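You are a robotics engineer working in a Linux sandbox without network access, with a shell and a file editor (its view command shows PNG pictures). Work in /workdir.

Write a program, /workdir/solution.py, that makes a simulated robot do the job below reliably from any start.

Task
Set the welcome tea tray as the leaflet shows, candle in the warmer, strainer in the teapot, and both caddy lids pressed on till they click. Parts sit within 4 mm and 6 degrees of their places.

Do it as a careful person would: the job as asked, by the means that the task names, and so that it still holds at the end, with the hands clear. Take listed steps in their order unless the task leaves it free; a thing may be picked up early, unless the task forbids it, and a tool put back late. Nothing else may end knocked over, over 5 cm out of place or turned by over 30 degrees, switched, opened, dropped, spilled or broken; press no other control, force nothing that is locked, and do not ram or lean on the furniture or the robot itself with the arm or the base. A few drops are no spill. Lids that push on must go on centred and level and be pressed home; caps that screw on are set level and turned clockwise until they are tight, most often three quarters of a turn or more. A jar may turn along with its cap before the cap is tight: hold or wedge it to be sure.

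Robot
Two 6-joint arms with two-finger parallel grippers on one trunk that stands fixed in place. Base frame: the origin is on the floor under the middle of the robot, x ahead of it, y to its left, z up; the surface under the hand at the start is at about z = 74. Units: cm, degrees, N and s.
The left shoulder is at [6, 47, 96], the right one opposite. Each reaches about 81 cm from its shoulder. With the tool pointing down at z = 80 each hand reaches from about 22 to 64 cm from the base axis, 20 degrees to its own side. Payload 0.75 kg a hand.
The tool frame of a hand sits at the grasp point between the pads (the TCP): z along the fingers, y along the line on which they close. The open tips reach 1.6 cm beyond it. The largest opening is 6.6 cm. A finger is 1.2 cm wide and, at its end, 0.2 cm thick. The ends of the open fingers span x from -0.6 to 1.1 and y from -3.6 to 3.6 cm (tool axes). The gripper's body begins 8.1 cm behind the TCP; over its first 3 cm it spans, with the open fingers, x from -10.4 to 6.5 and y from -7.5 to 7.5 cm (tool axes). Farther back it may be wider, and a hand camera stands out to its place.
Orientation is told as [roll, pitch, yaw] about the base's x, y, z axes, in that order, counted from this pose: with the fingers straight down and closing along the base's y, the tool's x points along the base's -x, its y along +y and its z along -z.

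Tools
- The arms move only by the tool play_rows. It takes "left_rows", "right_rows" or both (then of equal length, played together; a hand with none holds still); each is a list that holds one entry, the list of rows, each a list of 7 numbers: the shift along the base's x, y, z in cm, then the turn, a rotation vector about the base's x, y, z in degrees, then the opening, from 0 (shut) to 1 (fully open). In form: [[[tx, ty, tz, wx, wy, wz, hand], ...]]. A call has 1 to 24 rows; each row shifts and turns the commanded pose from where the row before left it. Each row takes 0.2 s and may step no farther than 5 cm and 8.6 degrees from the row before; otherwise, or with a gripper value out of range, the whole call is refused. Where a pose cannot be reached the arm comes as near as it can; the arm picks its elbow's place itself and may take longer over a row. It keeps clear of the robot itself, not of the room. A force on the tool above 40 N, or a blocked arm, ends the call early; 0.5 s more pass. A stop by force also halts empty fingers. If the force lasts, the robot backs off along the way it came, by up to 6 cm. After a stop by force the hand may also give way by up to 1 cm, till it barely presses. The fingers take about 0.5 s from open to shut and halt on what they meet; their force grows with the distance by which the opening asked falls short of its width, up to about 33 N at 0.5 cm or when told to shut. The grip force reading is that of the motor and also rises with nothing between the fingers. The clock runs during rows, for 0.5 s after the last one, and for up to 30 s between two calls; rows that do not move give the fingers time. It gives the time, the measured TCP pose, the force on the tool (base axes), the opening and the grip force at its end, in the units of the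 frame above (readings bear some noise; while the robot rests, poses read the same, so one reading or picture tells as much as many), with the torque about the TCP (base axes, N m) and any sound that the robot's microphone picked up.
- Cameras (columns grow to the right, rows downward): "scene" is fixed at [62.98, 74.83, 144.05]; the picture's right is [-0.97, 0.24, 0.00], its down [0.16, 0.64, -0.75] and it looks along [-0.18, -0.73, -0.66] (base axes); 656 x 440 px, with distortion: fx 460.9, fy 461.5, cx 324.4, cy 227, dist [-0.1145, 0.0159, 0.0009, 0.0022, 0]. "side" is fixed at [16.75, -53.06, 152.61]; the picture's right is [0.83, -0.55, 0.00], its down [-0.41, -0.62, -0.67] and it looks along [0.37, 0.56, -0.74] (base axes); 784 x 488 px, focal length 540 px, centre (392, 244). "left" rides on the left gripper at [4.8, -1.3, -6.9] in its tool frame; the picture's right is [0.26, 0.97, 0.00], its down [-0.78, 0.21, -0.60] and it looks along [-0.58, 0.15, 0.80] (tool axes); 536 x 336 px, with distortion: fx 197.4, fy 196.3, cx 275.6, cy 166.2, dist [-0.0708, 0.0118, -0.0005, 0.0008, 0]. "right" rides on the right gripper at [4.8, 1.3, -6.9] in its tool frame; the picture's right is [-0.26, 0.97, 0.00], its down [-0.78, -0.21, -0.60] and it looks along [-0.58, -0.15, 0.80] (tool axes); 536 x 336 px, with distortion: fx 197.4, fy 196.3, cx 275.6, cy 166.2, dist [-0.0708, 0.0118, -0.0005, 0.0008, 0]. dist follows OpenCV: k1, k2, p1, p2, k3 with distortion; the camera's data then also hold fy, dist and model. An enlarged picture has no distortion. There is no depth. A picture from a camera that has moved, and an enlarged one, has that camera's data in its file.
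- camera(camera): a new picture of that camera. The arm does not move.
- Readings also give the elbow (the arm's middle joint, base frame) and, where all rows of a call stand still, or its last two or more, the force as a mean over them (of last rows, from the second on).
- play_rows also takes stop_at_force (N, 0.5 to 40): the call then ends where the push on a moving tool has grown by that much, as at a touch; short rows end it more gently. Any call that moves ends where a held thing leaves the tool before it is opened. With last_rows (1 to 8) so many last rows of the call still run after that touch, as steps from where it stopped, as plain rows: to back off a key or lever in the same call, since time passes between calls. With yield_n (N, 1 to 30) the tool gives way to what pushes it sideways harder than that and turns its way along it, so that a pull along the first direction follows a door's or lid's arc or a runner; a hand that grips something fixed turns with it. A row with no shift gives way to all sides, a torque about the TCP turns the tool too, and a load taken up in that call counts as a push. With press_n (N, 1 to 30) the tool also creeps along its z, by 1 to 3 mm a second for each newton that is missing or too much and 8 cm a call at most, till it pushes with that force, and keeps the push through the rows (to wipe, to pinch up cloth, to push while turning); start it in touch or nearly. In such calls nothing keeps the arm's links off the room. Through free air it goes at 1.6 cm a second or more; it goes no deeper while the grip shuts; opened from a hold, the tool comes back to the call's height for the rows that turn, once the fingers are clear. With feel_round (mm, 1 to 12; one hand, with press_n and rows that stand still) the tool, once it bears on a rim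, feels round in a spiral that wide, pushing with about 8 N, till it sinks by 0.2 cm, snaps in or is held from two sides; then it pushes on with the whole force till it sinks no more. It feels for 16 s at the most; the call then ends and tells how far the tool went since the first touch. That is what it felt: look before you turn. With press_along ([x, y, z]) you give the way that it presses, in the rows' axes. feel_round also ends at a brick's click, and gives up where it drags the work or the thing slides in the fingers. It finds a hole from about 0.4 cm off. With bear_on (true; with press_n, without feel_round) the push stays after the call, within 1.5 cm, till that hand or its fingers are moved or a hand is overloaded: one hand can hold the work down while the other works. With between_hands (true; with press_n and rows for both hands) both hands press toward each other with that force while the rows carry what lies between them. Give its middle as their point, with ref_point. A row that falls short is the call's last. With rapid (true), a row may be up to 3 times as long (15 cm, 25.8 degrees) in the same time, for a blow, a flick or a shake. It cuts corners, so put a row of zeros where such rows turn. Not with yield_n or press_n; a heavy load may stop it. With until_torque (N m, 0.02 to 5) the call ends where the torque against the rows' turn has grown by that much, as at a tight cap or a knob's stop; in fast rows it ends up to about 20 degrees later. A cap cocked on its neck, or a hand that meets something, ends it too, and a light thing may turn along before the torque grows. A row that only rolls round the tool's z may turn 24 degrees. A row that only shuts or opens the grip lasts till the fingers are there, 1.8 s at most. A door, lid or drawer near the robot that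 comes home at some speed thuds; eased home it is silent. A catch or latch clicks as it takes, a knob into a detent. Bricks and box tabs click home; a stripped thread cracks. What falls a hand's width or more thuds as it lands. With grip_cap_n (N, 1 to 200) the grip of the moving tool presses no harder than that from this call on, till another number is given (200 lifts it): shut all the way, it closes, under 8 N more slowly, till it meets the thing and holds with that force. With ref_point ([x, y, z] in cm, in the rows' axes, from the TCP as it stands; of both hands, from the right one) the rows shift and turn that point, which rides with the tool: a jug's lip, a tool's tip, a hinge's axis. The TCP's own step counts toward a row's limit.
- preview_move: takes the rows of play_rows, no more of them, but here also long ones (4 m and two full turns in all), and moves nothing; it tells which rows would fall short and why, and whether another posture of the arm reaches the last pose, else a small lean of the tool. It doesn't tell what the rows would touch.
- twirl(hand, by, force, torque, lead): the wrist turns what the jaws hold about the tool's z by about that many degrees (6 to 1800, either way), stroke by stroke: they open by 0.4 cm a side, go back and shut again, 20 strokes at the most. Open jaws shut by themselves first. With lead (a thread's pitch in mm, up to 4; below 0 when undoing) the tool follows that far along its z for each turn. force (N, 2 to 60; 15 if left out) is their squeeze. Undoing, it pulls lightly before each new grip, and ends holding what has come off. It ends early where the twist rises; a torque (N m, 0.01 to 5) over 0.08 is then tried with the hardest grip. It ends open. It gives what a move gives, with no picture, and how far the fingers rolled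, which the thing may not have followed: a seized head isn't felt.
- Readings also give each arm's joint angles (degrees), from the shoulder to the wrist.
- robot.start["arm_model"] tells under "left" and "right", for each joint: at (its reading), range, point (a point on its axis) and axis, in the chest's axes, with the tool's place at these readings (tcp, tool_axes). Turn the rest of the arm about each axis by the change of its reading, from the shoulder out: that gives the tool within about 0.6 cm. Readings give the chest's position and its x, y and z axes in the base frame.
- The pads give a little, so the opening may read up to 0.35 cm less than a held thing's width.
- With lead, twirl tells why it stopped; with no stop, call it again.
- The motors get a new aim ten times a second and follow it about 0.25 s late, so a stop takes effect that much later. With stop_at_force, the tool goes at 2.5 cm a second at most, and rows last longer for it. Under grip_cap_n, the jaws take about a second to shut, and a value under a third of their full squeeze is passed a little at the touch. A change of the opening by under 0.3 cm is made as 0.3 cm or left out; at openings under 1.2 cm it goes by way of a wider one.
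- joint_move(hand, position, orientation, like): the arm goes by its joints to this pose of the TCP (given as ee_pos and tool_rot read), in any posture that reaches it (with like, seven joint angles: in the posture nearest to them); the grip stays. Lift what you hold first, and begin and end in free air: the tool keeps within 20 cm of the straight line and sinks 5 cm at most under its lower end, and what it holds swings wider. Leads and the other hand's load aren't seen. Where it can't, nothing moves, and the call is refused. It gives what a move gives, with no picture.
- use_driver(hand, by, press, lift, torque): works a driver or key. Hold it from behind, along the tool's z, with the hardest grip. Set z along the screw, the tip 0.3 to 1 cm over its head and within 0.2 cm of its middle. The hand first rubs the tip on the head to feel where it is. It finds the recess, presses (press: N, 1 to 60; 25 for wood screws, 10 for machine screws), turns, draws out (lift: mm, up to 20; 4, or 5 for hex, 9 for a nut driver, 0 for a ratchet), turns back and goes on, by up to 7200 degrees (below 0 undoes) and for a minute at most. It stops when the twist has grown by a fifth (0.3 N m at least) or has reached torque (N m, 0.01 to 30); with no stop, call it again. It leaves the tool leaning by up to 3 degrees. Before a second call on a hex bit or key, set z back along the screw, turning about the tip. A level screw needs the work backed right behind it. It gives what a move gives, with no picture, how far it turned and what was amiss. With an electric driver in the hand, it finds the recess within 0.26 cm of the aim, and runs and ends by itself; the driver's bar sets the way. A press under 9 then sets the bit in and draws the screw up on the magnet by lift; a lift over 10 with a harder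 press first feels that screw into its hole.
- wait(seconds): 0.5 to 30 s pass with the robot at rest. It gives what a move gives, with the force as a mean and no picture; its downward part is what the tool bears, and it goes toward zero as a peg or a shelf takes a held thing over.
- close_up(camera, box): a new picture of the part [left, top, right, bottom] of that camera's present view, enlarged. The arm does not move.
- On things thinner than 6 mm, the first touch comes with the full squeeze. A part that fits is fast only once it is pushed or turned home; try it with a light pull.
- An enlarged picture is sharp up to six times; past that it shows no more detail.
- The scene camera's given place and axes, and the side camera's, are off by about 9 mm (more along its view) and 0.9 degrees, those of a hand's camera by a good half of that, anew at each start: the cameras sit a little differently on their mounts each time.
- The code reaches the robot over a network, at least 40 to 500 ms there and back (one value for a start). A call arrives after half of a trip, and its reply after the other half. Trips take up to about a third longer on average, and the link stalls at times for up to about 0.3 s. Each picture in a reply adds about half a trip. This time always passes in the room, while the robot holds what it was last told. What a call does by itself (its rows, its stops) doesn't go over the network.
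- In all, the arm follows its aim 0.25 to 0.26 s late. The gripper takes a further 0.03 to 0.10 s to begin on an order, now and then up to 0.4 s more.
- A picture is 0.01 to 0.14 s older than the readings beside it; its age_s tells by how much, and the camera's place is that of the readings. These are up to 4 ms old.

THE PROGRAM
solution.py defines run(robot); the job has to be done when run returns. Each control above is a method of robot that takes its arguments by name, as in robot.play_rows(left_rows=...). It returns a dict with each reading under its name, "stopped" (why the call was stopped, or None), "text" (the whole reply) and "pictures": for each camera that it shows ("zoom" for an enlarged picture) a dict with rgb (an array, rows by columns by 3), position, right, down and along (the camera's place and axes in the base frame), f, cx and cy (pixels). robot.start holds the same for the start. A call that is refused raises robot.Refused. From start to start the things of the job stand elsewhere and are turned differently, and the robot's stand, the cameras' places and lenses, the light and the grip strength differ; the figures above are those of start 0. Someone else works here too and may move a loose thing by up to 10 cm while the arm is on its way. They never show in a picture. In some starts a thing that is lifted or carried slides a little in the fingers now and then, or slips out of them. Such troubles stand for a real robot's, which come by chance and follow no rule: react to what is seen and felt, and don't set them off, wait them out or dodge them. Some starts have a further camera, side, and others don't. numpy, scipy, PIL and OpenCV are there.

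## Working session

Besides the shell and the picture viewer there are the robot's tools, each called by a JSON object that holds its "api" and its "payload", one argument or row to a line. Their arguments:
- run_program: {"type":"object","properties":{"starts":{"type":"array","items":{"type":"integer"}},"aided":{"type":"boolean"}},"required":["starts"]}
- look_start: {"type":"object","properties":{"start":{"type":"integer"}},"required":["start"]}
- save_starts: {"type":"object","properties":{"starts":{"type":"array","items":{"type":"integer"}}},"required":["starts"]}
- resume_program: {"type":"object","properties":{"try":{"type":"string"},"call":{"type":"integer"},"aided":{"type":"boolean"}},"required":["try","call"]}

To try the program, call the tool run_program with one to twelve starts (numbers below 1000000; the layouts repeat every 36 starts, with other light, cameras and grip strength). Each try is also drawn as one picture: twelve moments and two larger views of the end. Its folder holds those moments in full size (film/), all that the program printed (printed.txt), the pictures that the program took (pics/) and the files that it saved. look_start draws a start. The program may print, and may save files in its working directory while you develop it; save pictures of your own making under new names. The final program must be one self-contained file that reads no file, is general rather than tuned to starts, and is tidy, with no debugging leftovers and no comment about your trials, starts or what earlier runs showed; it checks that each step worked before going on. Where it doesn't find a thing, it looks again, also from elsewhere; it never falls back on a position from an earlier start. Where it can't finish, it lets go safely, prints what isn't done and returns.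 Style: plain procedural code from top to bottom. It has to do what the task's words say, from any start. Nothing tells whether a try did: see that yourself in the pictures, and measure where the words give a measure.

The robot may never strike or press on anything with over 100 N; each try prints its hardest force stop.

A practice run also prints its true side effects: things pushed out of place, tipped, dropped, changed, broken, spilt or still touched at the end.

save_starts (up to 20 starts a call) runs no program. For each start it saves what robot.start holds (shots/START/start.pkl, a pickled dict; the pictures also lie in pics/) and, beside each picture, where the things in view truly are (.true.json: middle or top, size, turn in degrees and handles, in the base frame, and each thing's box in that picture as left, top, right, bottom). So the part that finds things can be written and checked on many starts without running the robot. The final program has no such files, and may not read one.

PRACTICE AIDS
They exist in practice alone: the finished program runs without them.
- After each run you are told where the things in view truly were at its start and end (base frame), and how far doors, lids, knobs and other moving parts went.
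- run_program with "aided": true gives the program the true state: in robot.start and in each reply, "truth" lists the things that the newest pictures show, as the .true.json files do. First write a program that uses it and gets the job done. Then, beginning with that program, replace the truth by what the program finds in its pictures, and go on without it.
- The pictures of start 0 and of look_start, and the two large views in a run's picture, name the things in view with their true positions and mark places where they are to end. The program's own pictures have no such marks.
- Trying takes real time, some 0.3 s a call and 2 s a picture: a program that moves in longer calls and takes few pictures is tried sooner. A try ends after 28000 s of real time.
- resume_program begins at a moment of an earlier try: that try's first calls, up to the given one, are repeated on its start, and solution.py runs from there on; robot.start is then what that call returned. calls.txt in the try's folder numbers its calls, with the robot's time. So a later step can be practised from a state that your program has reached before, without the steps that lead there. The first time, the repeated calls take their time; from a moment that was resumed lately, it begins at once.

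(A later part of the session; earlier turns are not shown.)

```bash
cd /workdir && cat src/b_shapes.py src/c_edges.py
```

```text
# ------------------------------------------------------------------ the parts
# Cross sections as (radius, height over the foot), from the foot's middle outward and up.
# A third number marks a corner that shows as a circle in pictures.

PROFILES = {
    "warmer": [(0, 0), (4.5, 0), (4.59, 0.08, 1), (4.59, 4.12, 1), (4.53, 4.2), (4.24, 4.2, 1), (4.22, 4.1),
               (4.22, 0.8, 1), (2.02, 0.8, 1), (2.0, 0.4, 1), (0, 0.4)],
    "candle": [(0, 0), (1.82, 0), (1.89, 0.05, 1), (1.89, 1.6, 1), (0, 1.6)],
    "ring": [(3.9, 0), (4.1, 0), (4.1, 0.7), (4.6, 0.7), (4.6, 0.87, 1), (3.35, 0.87, 1), (3.35, 1.7, 1),
             (3.16, 1.7, 1), (3.1, 1.6), (3.1, 0.87, 1), (1.98, 0.87, 1), (1.98, 0.7), (3.9, 0.7)],
    "teapot": [(0, 0), (3.0, 0), (3.0, 0.8), (3.9, 1.5), (4.54, 2.5), (4.78, 3.6), (4.66, 4.75), (4.15, 5.82),
               (3.46, 6.65), (3.0, 6.93), (3.0, 7.4, 1), (2.56, 7.4, 1), (2.56, 6.5), (4.2, 3.6), (2.6, 1.0), (0, 1.0)],
    "strainer": [(0, 0), (2.25, 0), (2.35, 0.18, 1), (2.35, 4.0), (3.0, 4.0), (3.0, 4.18, 1), (2.46, 4.18),
                 (2.46, 5.0, 1), (2.19, 5.0, 1), (2.19, 0.2), (0, 0.2)],
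    "lid": [(0, 0), (2.1, 0), (2.1, 0.7), (2.7, 0.7, 1), (2.7, 1.0, 1), (0.72, 1.6), (0.8, 2.8, 1), (0.5, 3.1, 1),
            (0, 3.1)],
    "caddy": [(0, 0), (2.12, 0), (2.19, 0.08, 1), (2.19, 4.74, 1), (2.08, 4.76), (2.02, 5.9), (1.97, 6.0, 1), (0, 6.0)],
    "cap": [(2.15, 0, 1), (2.35, 0, 1), (2.35, 1.46, 1), (2.21, 1.6, 1), (0, 1.6), (0, 1.4), (2.15, 1.4, 1)],
    "cup": [(0, 0), (2.0, 0), (2.09, 0.1, 1), (2.09, 1.05), (2.68, 1.96), (2.89, 5.2, 1), (2.59, 5.2, 1), (2.4, 2.2),
            (1.8, 1.3), (0, 1.3)],
    "milk": [(0, 0), (1.35, 0, 1), (1.7, 2.42), (1.82, 2.42), (1.82, 2.5, 1), (0, 2.5)],
}
# The teapot's handle and spout as tubes in its x-z plane: (x, z, radius). The handle points along x.
TUBES = [[(4.3, 5.6, 0.5), (6.3, 5.9, 0.5), (7.4, 5.3, 0.5), (7.8, 4.2, 0.5), (7.3, 3.0, 0.5), (6.0, 2.4, 0.5),
          (4.4, 2.2, 0.5)],
         [(-4.4, 3.4, 0.9), (-6.0, 4.8, 0.68), (-6.7, 7.0, 0.45)]]

# How a thing may come to rest after a fall: the leans of its axis, on its side and on its head.
LEANS = {"cup": (86, 180), "strainer": (81, 180), "caddy": (90,), "milk": (79, 180), "candle": (90,), "cap": (90, 180),
         "lid": (136,)}

# The tray: x along its length, from the warmer's end to the caddies' end.
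TRAY_HALF, TRAY_RIM, TRAY_TOP, TRAY_DECK, TRAY_FLOOR = (14.6, 10.1), 0.55, 2.1, 1.56, 0.82
RECESSES = {"warmer": (-8.03, 3.6, 4.68), "green": (3.03, 5.03, 2.28), "red": (10.13, 5.03, 2.28),
            "cup 1": (2.02, -5.2, 2.19), "cup 2": (9.92, -5.2, 2.19),
            "milk 1": (-10.85, -6.2, 1.55), "milk 2": (-5.23, -6.2, 1.55)}
DOT = 1.62
# For each place: what it is on, how high over that thing's foot, and how high the rim is that leads into it.
SEATS = {name: ("tray", TRAY_FLOOR, TRAY_DECK - TRAY_FLOOR) for name in RECESSES}
SEATS.update({"candle": ("warmer", 0.4, 0.4), "ring": ("warmer", 3.5, 0.7), "teapot": ("ring", 0.87, 0.83),
              "strainer": ("teapot", 3.4, 4.0), "lid": ("strainer", 4.3, 0.7),
              "cap 1": ("green", 4.75, 1.25), "cap 2": ("red", 4.75, 1.25)})
# The leaflet's steps, by the places that they fill.
STEPS = [["warmer"], ["candle"], ["ring"], ["teapot"], ["strainer"], ["lid"], ["green", "red"], ["cap 1", "cap 2"],
         ["cup 1", "cup 2"], ["milk 1", "milk 2"]]
HANDLE_TURN = -60.0
CLICK = 0.15  # a caddy's lid goes down by this much as it clicks
GRAIN = 0.04
# What counts as inside a thing: itself, also all below its overhangs, also its hollow.
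BARE, ROOFED, SOLID = range(3)

# A finger in the tool frame. Cross sections: z, x from and to, inner and outer face beyond half the opening.
FINGER = np.array([(1.6, -0.12, 0.98, -0.05, 0.15), (-3.3, -1.95, 1.9, 0.4, 2.4), (-4.7, -2.6, 2.9, 0.55, 2.85),
                   (-7.2, -2.3, 2.3, 0.7, 2.85)])
# Its three edges that the hand's camera sees against the background.
FINGER_EDGES = np.array([[(-0.14, -0.08, 1.6), (-2.32, 0.52, -4.43)], [(0.76, 0.18, 1.6), (1.52, 1.72, -2.06)],
                         [(-0.1, -0.07, 1.6), (1.0, -0.06, 1.6)]])
# The rest of the hand as balls (x, y, z, radius): rail, motor, wrist, camera, and the box on its stalk.
BALLS = np.array([(x, y, -8.4, 1.4) for x in (-1.7, 1.7) for y in np.linspace(-6.4, 6.4, 7)]
                 + [(-1.3, 0, -11.5, 3.2), (0, 0, -15.5, 3.2), (0, 0, -20, 4.0)]
                 + [(5.3, y, -8.1, 1.1) for y in (-1.3, 1.3)]
                 + [(x, y, z, 1.4) for x, z in ((-5.5, -12), (-8, -11.7), (-10.1, -10.8)) for y in (-1.1, 1.1)])
OPEN = 6.6


def section(kind):
    return np.array([corner[:2] for corner in PROFILES[kind]], float)


@functools.cache
def extent(kind):
    """Radius and height of the upright cylinder that holds the thing."""
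    if kind == "tray":
        return float(np.hypot(*TRAY_HALF)), TRAY_TOP
    radius, height = section(kind).max(0)
    return (8.4 if kind == "teapot" else radius), height


def middle_of(thing):
    return apply(thing["pose"], UP * extent(thing["kind"])[1] / 2)


def span_of(thing):
    """How far the thing reaches from its middle: sideways, and upward."""
    radius, height = extent(thing["kind"])
    return (np.hypot(radius, height / 2),) * 2 if fallen(thing["pose"]) else (radius + 0.5, height / 2)


def resting(kind, place, lean, yaw):
    """The pose of a thing that leans toward the yaw and rests on a level, with its middle over the place."""
    R = rot("z", yaw) @ rot("y", lean)
    depth = (section(kind) @ (np.sin(np.radians(lean)), -np.cos(np.radians(lean)))).max()
    return pose(R, place + depth * UP - R[..., 2] * (1, 1, 0) * extent(kind)[1] / 2)


def at_rest(thing):
    """The pose on the table into which a thing settles from where it is."""
    T, kind = thing["pose"], thing["kind"]
    if not fallen(T) or kind not in LEANS:
        return pose(levelled(T)[:3, :3], (*T[:2, 3], TABLE))
    nearest = min(LEANS[kind], key=lambda degrees: abs(degrees - lean(T)))
    return resting(kind, np.r_[middle_of(thing)[:2], TABLE], nearest, heading(T[:, 2]))


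@functools.cache
def depth_table(kind, fill):
    """Signed distance to the surface, by height and radius, with a border of 1 cm."""
    size = np.ceil((section(kind).max(0) + 2) / GRAIN).astype(int)
    full = np.zeros(size[::-1], np.uint8)
    cv2.fillPoly(full, [np.round((section(kind) + (0, 1)) / GRAIN).astype(np.int32)], 1)
    table = (cv2.distanceTransform(1 - full, cv2.DIST_L2, 5) - cv2.distanceTransform(full, cv2.DIST_L2, 5)) * GRAIN
    for axis in range(fill):
        table = np.flip(np.minimum.accumulate(np.flip(table, axis), axis), axis)
    return table


def tube_distance(tube, P):
    best = np.full(P.shape[:-1], np.inf)
    for (x0, z0, r0), (x1, z1, r1) in zip(tube, tube[1:]):
        dx, dz = P[..., 0] - x0, P[..., 2] - z0
        t = np.clip((dx * (x1 - x0) + dz * (z1 - z0)) / ((x1 - x0) ** 2 + (z1 - z0) ** 2), 0, 1)
        gap = np.sqrt((dx - t * (x1 - x0)) ** 2 + P[..., 1] ** 2 + (dz - t * (z1 - z0)) ** 2)
        best = np.minimum(best, gap - r0 - t * (r1 - r0))
    return best


def distance(kind, P, fill=BARE):
    """Signed distance from points in the thing's frame to its surface."""
    if kind == "tray":
        x, y, z = P[..., 0], P[..., 1], P[..., 2]
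        out = np.maximum(abs(x) - TRAY_HALF[0], abs(y) - TRAY_HALF[1])
        hole = functools.reduce(np.maximum, [r - np.hypot(x - u, y - v) for u, v, r in RECESSES.values()])
        hollow = np.minimum(np.maximum(z - TRAY_DECK, np.minimum(hole, z - TRAY_FLOOR)), -out - TRAY_RIM)
        return np.maximum(np.maximum(out, z - TRAY_TOP), hollow)
    table = depth_table(kind, fill)
    r, z = np.hypot(P[..., 0], P[..., 1]) / GRAIN, (P[..., 2] + 1) / GRAIN
    i, j = np.clip(z, 0, table.shape[0] - 1), np.minimum(r, table.shape[1] - 1)
    gap = table[np.rint(i).astype(int), np.rint(j).astype(int)] + np.hypot(z - i, r - j) * GRAIN * 0.8
    if kind == "teapot":
        for tube in TUBES:
            for floor in (-np.inf,) if fill == BARE else (-np.inf, 5.0, 6.8):
                gap = np.minimum(gap, tube_distance(tube, np.maximum(P, (-np.inf, -np.inf, floor))))
    return gap


def circle(x, y, z, radius, step):
    a = np.linspace(0, 2 * np.pi, int(np.clip(2 * np.pi * radius / step, 10, 110)), endpoint=False)
    return (np.c_[x + radius * np.cos(a), y + radius * np.sin(a), np.full(len(a), z)],
            np.c_[-np.sin(a), np.cos(a), np.zeros(len(a))])


def along(a, b, step):
    count = int(np.clip(np.linalg.norm(np.subtract(b, a)) / step, 1, 60))
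    return a + np.outer((np.arange(count) + 0.5) / count, np.subtract(b, a))


def tray_edges(eye, step):
    parts = []
    for name, (u, v, r) in RECESSES.items():
        parts += [circle(u, v, TRAY_DECK, r, step), circle(u, v, TRAY_FLOOR, r, step)]
        if name in ("green", "red"):
            parts.append(circle(u, v, TRAY_FLOOR + 0.02, DOT, step))
    corners = np.array([(1, 1), (-1, 1), (-1, -1), (1, -1), (1, 1)]) * TRAY_HALF
    for a, b in zip(corners, corners[1:]):
        facing = unit(a + b) @ (eye[:2] - a) > 0
        line = along(np.r_[a, 0 if facing else TRAY_TOP], np.r_[b, 0 if facing else TRAY_TOP], 1.5 * step)
        parts.append((line, np.tile(unit(np.r_[b - a, 0]), (len(line), 1))))
    return parts


def round_edges(kind, eye, step):
    parts = [circle(0, 0, corner[1], corner[0], step) for corner in PROFILES[kind] if len(corner) == 3]
    points, reach, bearing = section(kind), np.hypot(eye[0], eye[1]), np.arctan2(eye[1], eye[0])
    top = points[:, 1].argmax()
    for k in range(1, top):
        a, b = points[k], points[k + 1]
        if b[1] - a[1] < 0.3:
            continue
        rz = along(a, b, step)
        slope = np.tile(unit(b - a), (len(rz), 1))
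        if kind == "teapot" and 2 <= k <= top - 3:
            t = np.linalg.norm(rz - a, axis=1, keepdims=True) / np.linalg.norm(b - a)
            slope = unit((1 - t) * unit(b - points[k - 1]) + t * unit(points[k + 2] - a))
        cosine = (slope[:, 1] * rz[:, 0] - slope[:, 0] * (rz[:, 1] - eye[2])) / (slope[:, 1] * reach + 1e-9)
        rz, slope, cosine = (w[abs(cosine) < 0.98] for w in (rz, slope, cosine))
        for side in (-1, 1):
            c, s = np.cos(bearing + side * np.arccos(cosine)), np.sin(bearing + side * np.arccos(cosine))
            parts.append((np.c_[rz[:, 0] * c, rz[:, 0] * s, rz[:, 1]],
                          np.c_[slope[:, 0] * c, slope[:, 0] * s, slope[:, 1]]))
    for tube in TUBES if kind == "teapot" else []:
        for a, b in zip(tube, tube[1:]):
            xzr = along(a, b, step)
            middle = np.c_[xzr[:, 0], np.zeros(len(xzr)), xzr[:, 1]]
            way = np.tile(unit(np.array([b[0] - a[0], 0, b[1] - a[1]])), (len(xzr), 1))
            across = unit(np.cross(way, middle - eye)) * xzr[:, 2:]
            parts += [(middle + across, way), (middle - across, way)]
    return parts


def finger_edges(step):
    parts = []
    for side in (-1, 1):
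        for a, b in (FINGER_EDGES + (0, OPEN / 2, 0)) * (1, side, 1):
            line = along(a, b, step)
            parts.append((line, np.tile(unit(b - a), (len(line), 1))))
    return parts


def finger_sections(heights, width):
    """The corners of both fingers' cross sections at these heights: (finger, height, corner, xyz)."""
    x0, x1, y0, y1 = (np.interp(-heights, -FINGER[:, 0], FINGER[:, k]) for k in range(1, 5))
    corners = np.array([(x, y + width / 2, heights) for x, y in ((x0, y0), (x1, y0), (x1, y1), (x0, y1))])
    return np.array([corners.transpose(2, 0, 1) * (1, side, 1) for side in (-1, 1)])

# ------------------------------------------------------------------ pictures and edges
# A thing is a dict with "name", "kind" and "pose". A view is a picture with the pose of its camera.

FAR = 500.0


def make_view(picture):
    axes = np.array([picture["right"], picture["down"], picture["along"]], float).T
    rgb = np.ascontiguousarray(picture["rgb"], np.uint8)
    read = pose(Rotation.from_matrix(axes).as_matrix(), picture["position"])
    return {"rgb": rgb, "read": read, "pose": read.copy(), "f": picture["f"],
            "scale": np.array([picture["f"], picture.get("fy") or picture["f"]]),
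            "centre": np.array([picture["cx"], picture["cy"]]),
            "dist": np.zeros(5) if picture.get("dist") is None else np.array(picture["dist"], float),
            "log": cv2.GaussianBlur(np.log(rgb.astype(np.float32) + 25), (0, 0), 0.7),
            "fingers": np.full(rgb.shape[:2], FAR, np.float32)}


def to_pixels(view, local):
    """Pixels of points given in the camera's frame; far outside the picture where they are not in front."""
    depth = np.maximum(local[..., 2], 0.1)
    x, y = local[..., 0] / depth, local[..., 1] / depth
    k1, k2, p1, p2, k3 = view["dist"]
    r2 = np.minimum(x * x + y * y, 4.0)
    k = np.maximum(1 + r2 * (k1 + r2 * (k2 + r2 * k3)), 0.7)
    bent = np.stack([x * k + 2 * p1 * x * y + p2 * (r2 + 2 * x * x), y * k + p1 * (r2 + 2 * y * y) + 2 * p2 * x * y], -1)
    return bent * view["scale"] + view["centre"] - 0.5


def project(view, points):
    return to_pixels(view, apply(inverse(view["pose"]), points))


def in_picture(view, pixels, border=0):
    height, width = view["rgb"].shape[:2]
    return ((pixels[..., 0] >= border) & (pixels[..., 0] <= width - 1 - border)
            & (pixels[..., 1] >= border) & (pixels[..., 1] <= height - 1 - border))


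def lookup(image, pixels):
    """Image values at an array of pixels."""
    flat = pixels.reshape(-1, 2).astype(np.float32)
    padded = np.zeros((len(flat) // 1024 + 1, 1024, 2), np.float32)
    padded.reshape(-1, 2)[:len(flat)] = flat
    values = cv2.remap(image, padded, None, cv2.INTER_LINEAR, borderMode=cv2.BORDER_REPLICATE)
    return values.reshape(padded.size // 2, -1)[:len(flat)].reshape(pixels.shape[:-1] + image.shape[2:])


def draw_fingers(view, mount, width):
    """Notes for each pixel of a hand's view how far away the finger is that shows there."""
    sections = apply(inverse(mount), finger_sections(np.linspace(1.6, -7.2, 23), width))
    for piece in np.concatenate([sections[:, :-1], sections[:, 1:]], 2).swapaxes(0, 1).reshape(-1, 8, 3):
        if piece[:, 2].min() > 0.5:
            hull = cv2.convexHull(np.rint(to_pixels(view, piece)).astype(np.int32))
            cv2.fillConvexPoly(view["fingers"], hull, float(np.linalg.norm(piece, axis=1).mean() - 0.3))
    view["fingers"] = cv2.erode(view["fingers"], np.ones((7, 7), np.uint8))


def in_sight(view, points, pixels):
    """Which points lie in the picture and are not behind the fingers."""
    return in_picture(view, pixels, 1) & (lookup(view["fingers"], pixels)
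                                          > np.linalg.norm(points - view["pose"][:3, 3], axis=-1))


def hidden(points, eye, things):
    """Which of the points lie behind one of the things, seen from the eye."""
    ways, lengths = unit(eye - points), np.linalg.norm(eye - points, axis=1)
    blocked = np.zeros(len(points), bool)
    for thing in things:
        radius, height = extent(thing["kind"])
        back = inverse(thing["pose"])
        P, W = apply(back, points), ways @ back[:3, :3].T
        middle = np.array([0, 0, height / 2])
        nearest = np.einsum("ij,ij->i", middle - P, W)
        half = radius ** 2 + height ** 2 / 4 - ((P + nearest[:, None] * W - middle) ** 2).sum(1)
        half = np.sqrt(np.maximum(half, 0))
        t, end = np.maximum(nearest - half, 0.12), np.minimum(nearest + half, lengths)
        live = np.flatnonzero((t < end) & ~blocked)
        for _ in range(40):
            if not len(live):
                break
            gap = distance(thing["kind"], P[live] + t[live, None] * W[live])
            blocked[live[gap < -0.06]] = True
            t[live] += np.maximum(gap, 0.12)
            live = live[(gap >= -0.06) & (t[live] < end[live])]
    return blocked


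def outline(view, thing, things, spacing=4.0):
    """The thing's edges that this view can see: points, and normals square to edge and line of sight."""
    eye, kind = view["pose"][:3, 3], thing["kind"]
    local_eye = apply(inverse(thing["pose"]), eye)
    step = spacing * max(np.linalg.norm(local_eye) - 2, 6) / view["f"]
    parts = (finger_edges(step) if kind == "fingers" else tray_edges(local_eye, step) if kind == "tray"
             else round_edges(kind, local_eye, step))
    points = apply(thing["pose"], np.vstack([p for p, _ in parts]))
    normals = np.cross(np.vstack([t for _, t in parts]) @ thing["pose"][:3, :3].T, unit(points - eye))
    keep = in_sight(view, points, project(view, points)) & (np.linalg.norm(normals, axis=1) > 0.25)
    points, normals = points[keep], unit(normals[keep])
    if kind != "fingers" and len(points):
        keep = ~hidden(points, eye, [thing] + [other for other in things if other is not thing])
        points, normals = points[keep], normals[keep]
    return points, normals


def find_edges(view, points, normals, reach):
    """Searches across each edge point. Gives the best few offsets in pixels, their weights and a pixel's size."""
    depth = np.linalg.norm(points - view["pose"][:3, 3], axis=1, keepdims=True)
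    pixels = project(view, points)
    across = project(view, points + normals * depth / view["f"]) - pixels
    size = depth[:, 0] / np.linalg.norm(across, axis=1) / view["f"]
    across = unit(across)
    offsets = np.arange(-reach - 1.5, reach + 1.6, 0.5)
    line = pixels[:, None] + offsets[None, :, None] * across[:, None]
    side = across[:, None, ::-1] * (-1, 1)
    values = lookup(view["log"], line) + lookup(view["log"], line + side) + lookup(view["log"], line - side)
    slope = np.linalg.norm(values[:, 2:] - values[:, :-2], axis=2) / 3
    before, here, after = slope[:, :-2], slope[:, 1:-1], slope[:, 2:]
    strength = np.where((here > before) & (here >= after) & in_sight(view, points[:, None], line[:, 2:-2]), here, 0)
    where = offsets[2:-2] + 0.25 * (before - after) / np.minimum(before - 2 * here + after, -1e-9)
    best = np.argsort(-strength, axis=1)[:, :4]
    strength, where = np.take_along_axis(strength, best, 1), np.take_along_axis(where, best, 1)
    weight = strength ** 2 / (strength ** 2 + 0.04 ** 2)
    return where * (weight > 0), weight, size


def fit_edges(view, shown, things, loose, expected, doubt, reaches=(4, 2)):
    """Moves the loose items (things, or the view itself) till the edges of the shown things fit the picture.

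    expected and doubt are the items' poses and their joint covariance as known before. Gives the covariance
    afterwards and, by name, the share of each shown thing's edge points that were found and their number.
    """
    slots = {id(item): slice(6 * k, 6 * k + 6) for k, item in enumerate(loose)}
    prior, found = np.linalg.inv(doubt), {}
    for reach in reaches:
        blocks = []
        for thing in shown:
            points, normals = outline(view, thing, things)
            if len(points) < 6:
                continue
            where, weight, size = find_edges(view, points, normals, reach)
            J = np.zeros((len(points), len(prior)))
            for item, sign in ((view, -1), (thing, 1)):
                if id(item) in slots:
                    lever = np.radians(np.cross(points - item["pose"][:3, 3], normals))
                    J[:, slots[id(item)]] = sign * np.c_[normals, lever] / size[:, None]
            trust = np.full(len(points), min(1, 60 / len(points)) ** 0.5 / 4)
            blocks.append((J, where, weight, trust, thing["name"]))
        if not blocks:
            break
        J, where, weight, trust = (np.concatenate([block[k] for block in blocks]) for k in range(4))
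        start = np.concatenate([difference(item["pose"], before) for item, before in zip(loose, expected)])
        step, finest = np.zeros(len(prior)), max(reach / 6, 0.5)
        for sigma in np.r_[np.geomspace(reach / 2, finest, 6), finest, finest]:
            miss = where - (J @ step)[:, None]
            share = weight ** 2 * np.exp(-0.5 * (miss / sigma) ** 2)
            share *= (trust / (share.sum(1) + 0.12) / sigma ** 2)[:, None]
            A = (J * share.sum(1, keepdims=True)).T @ J + prior
            step += np.linalg.solve(A, J.T @ (share * miss).sum(1) - prior @ (start + step))
        doubt = np.linalg.inv(A)
        for item in loose:
            item["pose"] = nudged(item["pose"], step[slots[id(item)]])
        found = {name: (float(((abs(where - (J @ step)[:, None]) < 1.0) * weight).max(1).mean()), len(J))
                 for J, where, weight, _, name in blocks}
    return doubt, found


def edge_distances(view):
    """For eight edge directions, how far each pixel is from an edge that runs that way."""
    if "edges" not in view:
        smooth = cv2.GaussianBlur(view["log"], (0, 0), 0.6)
        gx, gy = cv2.Sobel(smooth, -1, 1, 0) / 8, cv2.Sobel(smooth, -1, 0, 1) / 8
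        xx, yy, xy = (gx * gx).sum(2), (gy * gy).sum(2), (gx * gy).sum(2)
        angle, size = 0.5 * np.arctan2(2 * xy, xx - yy), np.sqrt(xx + yy)
        gx, gy = (np.clip(size * w * 20000, -32000, 32000).astype(np.int16) for w in (np.cos(angle), np.sin(angle)))
        edge = cv2.Canny(gx, gy, 400, 900, L2gradient=True) > 0
        maps = [cv2.distanceTransform((~(edge & (abs(np.sin(angle - k * np.pi / 8)) < 0.36))).astype(np.uint8),
                                      cv2.DIST_L2, 3) for k in range(8)]
        view["edges"] = np.minimum(np.array(maps), 60).astype(np.float16)
    return view["edges"]


def match_scores(view, local, directions, sigma):
    """How well sets of edge points (set, point, xyz in the camera's frame) lie on edges of the picture."""
    pixels = to_pixels(view, local)
    inside = in_picture(view, pixels)
    index = np.where(inside[..., None], pixels + 0.5, 0).astype(int)
    gap = edge_distances(view)[directions, index[..., 1], index[..., 0]].astype(np.float32)
    inside &= view["fingers"][index[..., 1], index[..., 0]] > np.linalg.norm(local, axis=-1)
    return np.where(inside, 1 / (1 + (gap / sigma) ** 2), 0.3)


def edge_directions(view, points, normals):
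    eye = view["pose"][:3, 3]
    way = project(view, points + 0.01 * np.cross(normals, unit(points - eye))) - project(view, points)
    return np.rint(np.arctan2(way[:, 0], -way[:, 1]) * 8 / np.pi).astype(int) % 8


def outline_scores(view, thing, shifts):
    """How well the thing's outline lies on edges of the picture after each of these shifts."""
    points, normals = outline(dict(view, fingers=np.full((2, 2), FAR, np.float32)), thing, [], 6.0)
    if len(points) < 10:
        return np.full(len(shifts), 0.3)
    local = apply(inverse(view["pose"]), points + shifts[:, None])
    return match_scores(view, local, edge_directions(view, points, normals), 2.5).mean(1)


def search(view, item, shown, things, doubt, tries=800):
    """Coarse search for the pose of the view or of one thing, as far afield as the covariance says."""
    edges = [outline(view, thing, things, 7.0) for thing in shown]
    points, normals = np.vstack([p for p, _ in edges]), np.vstack([n for _, n in edges])
    if len(points) < 12:
        return 0.0
    random = np.random.default_rng(0)
    pick = random.permutation(len(points))[:160]
    points, directions = points[pick], edge_directions(view, points[pick], normals[pick])
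    root = np.linalg.cholesky(doubt)
    origin, back = item["pose"][:3, 3], inverse(view["pose"])
    draws = random.standard_normal((2 * tries, 6)) * 1.2
    draws[0] = 0
    for sigma, width in ((4.0, 0.45), (3.0, 0.25), (2.2, 0.14), (1.6, 0.08), (1.3, 0.04), (1.2, 0)):
        steps = draws @ root.T
        turns = Rotation.from_rotvec(steps[:, 3:], degrees=True).as_matrix()
        if item is view:
            moved = (points - origin - steps[:, None, :3]) @ turns + origin
        else:
            moved = (points - origin) @ turns.transpose(0, 2, 1) + origin + steps[:, None, :3]
        scores = match_scores(view, apply(back, moved), directions, sigma).mean(1)
        order = np.argsort(0.003 * (draws ** 2).sum(1) - scores)
        best = draws[order[:30]]
        draws = np.vstack([best, best[random.integers(30, size=tries) * random.integers(31, size=tries) // 30]
                           + random.standard_normal((tries, 6)) * width * random.uniform(0.3, 1.5, (tries, 1))])
    item["pose"] = nudged(item["pose"], steps[order[0]])
    return float(scores[order[0]])
```

```bash
cd /workdir && cat src/d_arms.py src/e_world.py
```

```text
# ------------------------------------------------------------------ the arms
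# The motors sag and stick, so each joint is told more than it is to go: ARMS keeps what it was last told ("aim"),
# where it reads ("q") and by how much it sags. "errors" are what the cameras tell about the readings: six joint
# offsets, and six numbers of slack in the tool's own frame.

HANDS = ("left", "right")
SIDE = {"left": -1, "right": 1}
SHOULDER = {"left": np.array([6.0, 47.0, 96.0]), "right": np.array([6.0, -47.0, 96.0])}
UPPER_ARM, BEND, FOREARM, HAND = np.hypot(30, 6), np.degrees(np.arctan2(6, 30)), 30.0, 20.0
LOWEST = np.array([-170, -100, 19, -170, 10, -170])
HIGHEST = np.array([170, 69.8, 170, 170, 122, 170])
SAG = np.array([0, 1.1, 0.6, 0, 0.1, 0])
STICK = np.array([0.22, 0.72, 0.42, 0.18, 0.18, 0.25])
STIFFNESS = np.array([0.75, 4.6, 4.0, 0.18, 0.65, 0.18])  # N m per degree
DOWN = np.diag([-1.0, 1.0, -1.0])
ARMS, SOUNDS = {}, []


class Trouble(Exception):
    """A step did not go as planned."""


def arm_poses(hand, q):
    """The elbow's place and the tool's pose for joint angles."""
    waist = rot("z", SIDE[hand] * q[..., 0])
    elbow = SHOULDER[hand] + (waist @ rot("y", q[..., 1] + BEND))[..., 2] * UPPER_ARM
    forearm = waist @ rot("y", q[..., 1] + q[..., 2])
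    R = forearm @ rot("z", SIDE[hand] * q[..., 3]) @ rot("y", q[..., 4]) @ rot("z", SIDE[hand] * q[..., 5])
    return elbow, pose(R, elbow + forearm[..., 2] * FOREARM + R[..., 2] * HAND)


def joint_angles(hand, T):
    """Joint angles for tool poses; the arm is straight where a pose is too far."""
    x, y, z = np.moveaxis(T[..., :3, 3] - HAND * T[..., :3, 2] - SHOULDER[hand], -1, 0)
    elbow = np.arccos(np.clip((x * x + y * y + z * z - UPPER_ARM ** 2 - FOREARM ** 2) / (2 * UPPER_ARM * FOREARM), -1, 1))
    shoulder = np.arctan2(np.hypot(x, y), z) - np.arctan2(FOREARM * np.sin(elbow), UPPER_ARM + FOREARM * np.cos(elbow))
    waist, shoulder, elbow = np.degrees([np.arctan2(y, x), shoulder, elbow])
    M = (rot("z", waist) @ rot("y", shoulder + elbow)).swapaxes(-1, -2) @ T[..., :3, :3]
    twist, pitch, roll = np.degrees([np.arctan2(M[..., 1, 2], M[..., 0, 2]), np.arccos(np.clip(M[..., 2, 2], -1, 1)),
                                     np.arctan2(M[..., 2, 1], -M[..., 2, 0])])
    return np.stack([SIDE[hand] * waist, shoulder - BEND, elbow + BEND, SIDE[hand] * twist, pitch, SIDE[hand] * roll], -1)


def true_tool(hand, q=None, errors=None):
    """Where the fingers truly are at these readings."""
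    errors = ARMS[hand]["errors"] if errors is None else errors
    return arm_poses(hand, (ARMS[hand]["q"] if q is None else q) + errors[:6])[1] @ nudged(np.eye(4), errors[6:])


def readings_for(hand, T):
    """The readings at which the fingers truly have these poses."""
    errors = ARMS[hand]["errors"]
    return joint_angles(hand, T @ inverse(nudged(np.eye(4), errors[6:]))) - errors[:6]


def within_reach(hand, T, elbow=LOWEST[2]):
    """Readings for the poses, or for the nearest ones toward the shoulder that leave the elbow bent so far."""
    back = unit((SHOULDER[hand] - T[..., :3, 3] + HAND * T[..., :3, 2]) * (1, 1, 0))
    pull, step = np.full(T.shape[:-2], 12.75), 6.4
    for _ in range(8):
        q = readings_for(hand, shifted(T, (pull - step)[..., None] * back))
        pull, step = pull - step * ((q[..., 2] >= elbow) & (q[..., 1] <= HIGHEST[1])), step / 2
    return np.clip(readings_for(hand, shifted(T, pull[..., None] * back)), LOWEST - 3, HIGHEST + 3)


def with_bent_elbow(hand, T, ends):
    """Readings for poses on a way. Away from its ends the elbow stays bent: a straight arm reads false forces."""
    gaps = [np.linalg.norm(T[..., :3, 3] - true_tool(hand, q)[:3, 3], axis=-1) for q in ends]
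    return within_reach(hand, T, np.min([q[2] + 4 * gap for q, gap in zip(ends, gaps)], 0).clip(LOWEST[2], 36))


def tool_pose(place, azimuth, tilt=0.0):
    """Fingers down, closing level, then tilted toward the azimuth. The camera is on the far side from it."""
    return pose(rot("z", azimuth) @ rot("y", -tilt) @ DOWN, place)


def take_readings(reply):
    if reply.get("heard"):
        SOUNDS.append(str(reply["heard"]))
    for hand, arm in ARMS.items():
        if hand + "_ee_pos" not in reply:
            continue
        R = Rotation.from_euler("xyz", reply[hand + "_tool_rot"], degrees=True).as_matrix() @ DOWN
        arm["read"], arm["width"] = pose(R, reply[hand + "_ee_pos"]), reply[hand + "_width"]
        q = np.delete(np.array(reply[hand + "_joint angles"], float), 2)
        poses = arm_poses(hand, q + np.vstack([np.zeros(6), 0.1 * np.eye(6)]))[1]
        weights = np.array([30, 30, 30, 8, 8, 8])
        J = np.array([difference(T, poses[0]) * 10 * weights for T in poses[1:]]).T
        arm["q"] = q + np.linalg.solve(J.T @ J + 100 * np.eye(6), J.T @ (difference(arm["read"], poses[0]) * weights))
    return reply


def eased(length):
    """Positions along a way, a step of 1 at the most, that speed up and slow down gently."""
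    count = 2
    while True:
        k = np.arange(count)
        steps = np.minimum(1, np.minimum(0.2 + 0.3 * k, 0.06 + 0.1 * k[::-1] + 0.045 * k[::-1] ** 2))
        if steps.sum() >= length:
            return np.cumsum(steps) * length / steps.sum()
        count += 1


def rows_through(hand, aims, pace):
    """Rows that take the arm through these aims, in calls of at most 24, each with the aim at its end."""
    fine = np.vstack([np.linspace(a, b, 8, endpoint=False) for a, b in zip(aims, aims[1:])] + [aims[-1]])
    poses = arm_poses(hand, fine)[1]
    shifts = np.linalg.norm(np.diff(poses[:, :3, 3], axis=0), axis=1)
    turns = Rotation.from_matrix(poses[1:, :3, :3] @ poses[:-1, :3, :3].swapaxes(1, 2)).magnitude()
    sizes = np.max([shifts / 4.3, np.degrees(turns) / 7.6, abs(np.diff(fine, axis=0)).max(1) / 12], 0)
    way = np.r_[0, np.cumsum(sizes / pace + 1e-9)]
    count = int(way[-1] / 19.5) + 1
    calls, last = [], poses[0]
    for k in range(count):
        marks = k * way[-1] / count + eased(way[-1] / count)
        q = np.array([np.interp(marks, way, fine[:, j]) for j in range(6)]).T
        rows = []
        for T in arm_poses(hand, q)[1]:
            rows.append(difference(T, last).tolist() + [ARMS[hand]["opening"]])
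            last = T
        calls.append((rows, q[-1]))
    return calls


def play(robot, hand, rows, **options):
    reply = take_readings(robot.play_rows(**{hand + "_rows": [rows]}, **options))
    if reply["stopped"]:
        ARMS[hand]["aim"], ARMS[hand]["astray"] = ARMS[hand]["q"] - ARMS[hand]["sag"], True
    return reply


def aim_through(robot, hand, aims, pace):
    for rows, aim in rows_through(hand, [ARMS[hand]["aim"]] + aims, pace):
        ARMS[hand]["aim"] = aim
        reply = play(robot, hand, rows)
        if reply["stopped"]:
            raise Trouble(f"the {hand} arm was {reply['stopped']}")
    return reply


def move(robot, hand, way, pace=1.0, free=True):
    """Takes the joints through these readings. Only a move through free air tells about the sag."""
    arm = ARMS[hand]
    start, lead, aims = arm["q"], arm["aim"] - arm["q"] + arm["sag"], []
    for before, q in zip([start] + list(way), way):
        moving = abs(q - before) > 0.02
        lead = np.where(moving, STICK * np.sign(q - before), lead)
        if before is start:
            aims.append(start - arm["sag"] + lead)
        aims.append(np.clip(q - arm["sag"] + lead, LOWEST - 4, HIGHEST + (4, 0.1, 4, 4, 4, 4)))
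    aim_through(robot, hand, aims, pace)
    if free:
        lag = arm["q"] - arm["aim"]
        followed = moving & ((arm["q"] - start) * np.sign(lead) > 0.03) | (abs(q - start) > 3)
        sag = np.where(followed, lag + lead.clip(-STICK, STICK), np.clip(arm["sag"], lag - STICK, lag + STICK))
        sag = np.where(moving & ~followed, lag + np.sign(lead) * (STICK - 0.1), sag)
        arm["sag"] = arm["sag"] + (sag - arm["sag"]) * np.clip(0.35 + abs(sag - arm["sag"]) / 2, 0, 0.85)


def straight_way(hand, start, goal):
    step = difference(goal, start)
    count = int(max(np.linalg.norm(step[:3]) / 1.5, np.linalg.norm(step[3:]) / 8)) + 1
    return list(within_reach(hand, np.array([nudged(start, step * k / count) for k in range(1, count + 1)])))


def levers(hand, q, point):
    """A point of the tool: its place, and how far it goes for one degree of each joint."""
    places = apply(true_tool(hand, q + np.vstack([np.zeros(6), 0.1 * np.eye(6)])), point[None])[:, 0]
    return places[0], (places[1:] - places[0]).T * 10


def push_offsets(hand, q, point, force):
    """How far beyond their readings the joints are to be told to go for a push straight down at this point."""
    return -np.degrees(levers(hand, q, point)[1][2]) / 100 * force / STIFFNESS


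def rise_by(robot, hand, height, pace=0.5):
    move(robot, hand, straight_way(hand, true_tool(hand), raised(true_tool(hand), height)), pace)


def way_to(hand, goal, point):
    """A straight way that brings a point of the tool to its place in the goal; if short, with the wrist at rest."""
    q, place = ARMS[hand]["q"].copy(), apply(goal, point)
    if np.linalg.norm(apply(true_tool(hand), point) - place) < 2:
        for _ in range(4):
            here, J = levers(hand, q, point)
            q[:3] += np.linalg.solve(J[:, :3].T @ J[:, :3] + 2e-4 * np.eye(3), J[:, :3].T @ (place - here))
        T = true_tool(hand, q)
        if (np.linalg.norm(difference(T, goal)[3:]) < 1.8 and np.linalg.norm(apply(T, point) - place) < 0.03
                and q[2] > LOWEST[2] - 3 and q[1] < HIGHEST[1] + 0.3):
            return [q]
    return straight_way(hand, true_tool(hand), goal)


def steer(robot, hand, goal, point, sideways=0.05, upward=0.12, tries=6):
    """Moves till the point of the tool reads as near to its place as asked. Gives what is left over."""
    for attempt in range(tries + 1):
        miss = apply(true_tool(hand), point) - apply(goal, point)
        turn = np.linalg.norm(difference(true_tool(hand), goal)[3:])
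        if attempt == tries or np.hypot(*miss[:2]) < sideways and abs(miss[2]) < upward and turn < 2.2:
            return miss
        move(robot, hand, way_to(hand, goal, point), 0.5)


def set_fingers(robot, hand, width, force=200):
    ARMS[hand]["opening"] = float(np.clip(width / OPEN, 0, 1))
    return play(robot, hand, [[0, 0, 0, 0, 0, 0, ARMS[hand]["opening"]]] * 2, grip_cap_n=force)


def go_by_joints(robot, hand, T):
    """A move to a pose that is given outright, so that the arm's aim is known again."""
    arm, q = ARMS[hand], joint_angles(hand, T)
    angles = Rotation.from_matrix(T[:3, :3] @ DOWN).as_euler("xyz", degrees=True)
    take_readings(robot.joint_move(hand=hand, position=T[:3, 3].tolist(), orientation=angles.tolist(),
                                   like=np.insert(q, 2, 0).tolist()))
    arm.update(aim=q, sag=SAG.copy(), astray=False)


# ------------------------------------------------------------------ what is known about the table
# One Kalman filter holds both arms' errors and the poses of all things, so each picture of a hand's camera
# calibrates the arm and locates the things at once. A held thing is kept apart, as its pose in the tool.

KINDS = {"tray": "tray", "warmer": "warmer", "candle": "candle", "ring": "ring", "teapot": "teapot",
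         "strainer": "strainer", "lid": "lid", "green": "caddy", "red": "caddy", "cap 1": "cap", "cap 2": "cap",
         "cup 1": "cup", "cup 2": "cup", "milk 1": "milk", "milk 2": "milk"}
SLOTS = {"left": slice(0, 12), "right": slice(12, 24)}
SLOTS.update({name: slice(24 + 6 * k, 30 + 6 * k) for k, name in enumerate(KINDS)})
OFFSETS = np.array([1.2, 1.2, 2.0, 2.5, 3.0, 3.0])
SLACK = np.array([0.14, 0.14, 0.12, 0.3, 0.3, 0.3])
THINGS, WORLD = {}, {}


def spread(sideways, upward, tilt, turn):
    return np.diag(np.square([sideways, sideways, upward, tilt, tilt, turn]))


def forget(name, doubt):
    WORLD["doubt"][SLOTS[name]] = 0
    WORLD["doubt"][:, SLOTS[name]] = 0
    WORLD["doubt"][SLOTS[name], SLOTS[name]] = doubt


def loosen(thing, sideways, upward=0.0, tilt=0.0, turn=0.0):
    slot = SLOTS[thing["name"]]
    WORLD["doubt"][slot, slot] += spread(sideways, upward, tilt, turn if thing["kind"] in ("tray", "teapot") else 0)


def put_on_map(name, T, sideways=0.3, upward=0.01, tilt=0.05, beside=None):
    """Enters a thing with so much doubt; beside another thing, on top of the doubt about where that one is."""
    thing = THINGS.setdefault(name, {"name": name, "kind": KINDS[name], "seat": None, "clicked": False})
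    thing.update(pose=T, lost=False, held=False, askew=tilt > 1)
    forget(name, np.zeros((6, 6)))
    if beside not in (None, name):
        own, other = (slice(SLOTS[each].start, SLOTS[each].start + 2) for each in (name, beside))
        WORLD["doubt"][own] = WORLD["doubt"][other]
        WORLD["doubt"][:, own] = WORLD["doubt"][:, other]
    turn = 15 * sideways if name in ("tray", "teapot") or fallen(T) else 0.01
    WORLD["doubt"][SLOTS[name], SLOTS[name]] += spread(sideways, upward, tilt, turn)
    return thing


def held_thing():
    return next((thing for thing in THINGS.values() if thing["held"]), None)


def standing(*but):
    return [thing for thing in THINGS.values() if not thing["held"] and not any(thing is other for other in but)]


def seated_in(place):
    return next((thing for thing in THINGS.values() if thing["seat"] == place), None)


def things_on(thing):
    return [other for other in THINGS.values() if other["seat"] and SEATS[other["seat"]][0] == thing["name"]]


def riders(thing):
    """What stays in or on a thing while it is carried: the candle, or a lid that has clicked."""
    return [other for other in things_on(thing) if other["kind"] == "candle" or other["clicked"]]


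def seat_pose(place):
    """The pose in the tray's frame that the leaflet gives to this place."""
    support, height, _ = SEATS[place]
    return upright(*RECESSES[place][:2], height, HANDLE_TURN) if support == "tray" else raised(seat_pose(support), height)


def place_of(place):
    """The pose that a thing has in this place, on its support as that stands or, if it is to move, will stand."""
    support, height, _ = SEATS[place]
    stays = support == "tray" or seated_in(support) or (seated_in(place) or place == "candle") and support in THINGS
    under = levelled(THINGS[support]["pose"]) if stays else place_of(support)
    x, y = RECESSES[place][:2] if place in RECESSES else (0, 0)
    return upright(*apply(under, np.array([x, y, height])), heading(THINGS["tray"]["pose"][:, 0]) + HANDLE_TURN)


def camera_pose(view, errors=None):
    return true_tool(view["hand"], view["q"], errors) @ ARMS[view["hand"]]["mount"]


def take_view(robot, hand):
    view = make_view(robot.camera(camera=hand)["pictures"][hand])
    view.update(hand=hand, tool=ARMS[hand]["read"])
    return view


def prepare(view):
    arm = ARMS[view["hand"]]
    view["q"] = joint_angles(view["hand"], view["read"] @ inverse(arm["read mount"]))
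    view["pose"] = camera_pose(view)
    draw_fingers(view, arm["mount"], arm["width"])
    return view


def calibrate_mount(hand, views):
    """Finds where the camera sits, as read and in truth, from pictures in which the open fingers stay put."""
    mounts = np.median([inverse(view["tool"]) @ view["read"] for view in views], 0)
    read = pose(Rotation.from_matrix(mounts[:3, :3]).as_matrix(), mounts[:3, 3])
    view = {key: views[0][key] for key in ("rgb", "f", "scale", "centre", "dist")}
    view.update(pose=read, log=np.median([each["log"] for each in views], 0),
                fingers=np.full_like(views[0]["fingers"], FAR))
    fingers, doubt = [{"name": "fingers", "kind": "fingers", "pose": np.eye(4)}], spread(0.35, 0.45, 0.35, 0.35)
    search(view, view, fingers, fingers, doubt, 2000)
    fit_edges(view, fingers, fingers, [view], [read], doubt, (3, 2, 2))
    ARMS[hand].update({"read mount": read, "mount": view["pose"]})


def agreement(found):
    """The share of all edge points that were found."""
    return sum(share * count for share, count in found.values()) / (sum(count for _, count in found.values()) + 10)


def observe(view, tries=500):
    """Takes one view into the filter. Gives each shown thing's share of edges found, and their number."""
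    arm, slot = ARMS[view["hand"]], SLOTS[view["hand"]]
    way = difference(view["read"], arm.get("last look", np.eye(4)))
    keep = 0.97 * np.exp(-np.linalg.norm(way[:3]) / 12 - np.linalg.norm(way[3:]) / 40)
    S, slack = WORLD["doubt"], slice(slot.start + 6, slot.stop)
    arm["last look"] = view["read"]
    arm["errors"][6:] *= keep
    S[slack] *= keep
    S[:, slack] *= keep
    S[slack, slack] += np.diag((1 - keep ** 2) * SLACK ** 2)
    view["pose"] = camera_pose(view)
    eye = view["pose"][:3, 3]
    near = [thing for thing in standing() if np.linalg.norm(thing["pose"][:3, 3] - eye) < 55]
    for thing in THINGS.values():
        if thing["held"]:
            thing["pose"] = true_tool(view["hand"], view["q"]) @ thing["grip"]
    blocking = [thing for thing in THINGS.values() if not thing["lost"]]
    shown = [thing for thing in near if not thing["lost"] and len(outline(view, thing, [], 8.0)[0]) > 3]
    if not shown:
        return {}
    H = np.zeros((6 + 6 * len(shown), len(S)))
    H[:6, slot] = np.array([difference(camera_pose(view, arm["errors"] + 0.01 * e), view["pose"]) * 100
                            for e in np.eye(12)]).T
    for k, thing in enumerate(shown):
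        loosen(thing, 0.012, 0.004, 0.02, 0.03)
        H[6 + 6 * k:12 + 6 * k, SLOTS[thing["name"]]] = np.eye(6)
    loose, before = [view] + shown, H @ S @ H.T
    expected = [item["pose"] for item in loose]
    search(view, view, shown, blocking, before[:6, :6] + spread(0.1, 0.1, 0.1, 0.1), tries)
    after, found = fit_edges(view, shown, blocking, loose, expected, before)
    step = np.concatenate([difference(item["pose"], T) for item, T in zip(loose, expected)])
    if agreement(found) < 0.4:
        for item, T in zip(loose, expected):
            item["pose"] = T
        return found
    gain = np.linalg.solve(before, H @ S).T
    for hand in HANDS:
        ARMS[hand]["errors"] += gain[SLOTS[hand]] @ step
    for thing in standing(*shown):
        thing["pose"] = nudged(thing["pose"], gain[SLOTS[thing["name"]]] @ step)
    S -= gain @ (before - after) @ gain.T
    S[:] = (S + S.T) / 2
    return found


def refit(views, thing, doubt, tries=0):
    """Fits one thing to views whose poses are taken as known. Gives the share of its edges that were found."""
    things, found = [other for other in THINGS.values() if not other["lost"]], {}
    for k, view in enumerate(views):
        expected = thing["pose"]
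        if tries and not found:
            search(view, thing, [thing], things, doubt, tries)
        doubt, shares = fit_edges(view, [thing], things, [thing], [expected], doubt)
        doubt = doubt + spread(0.15, 0.05, 0.1, 0.1)
        found.update({k: share for share in shares.values()})
    return agreement(found)
```

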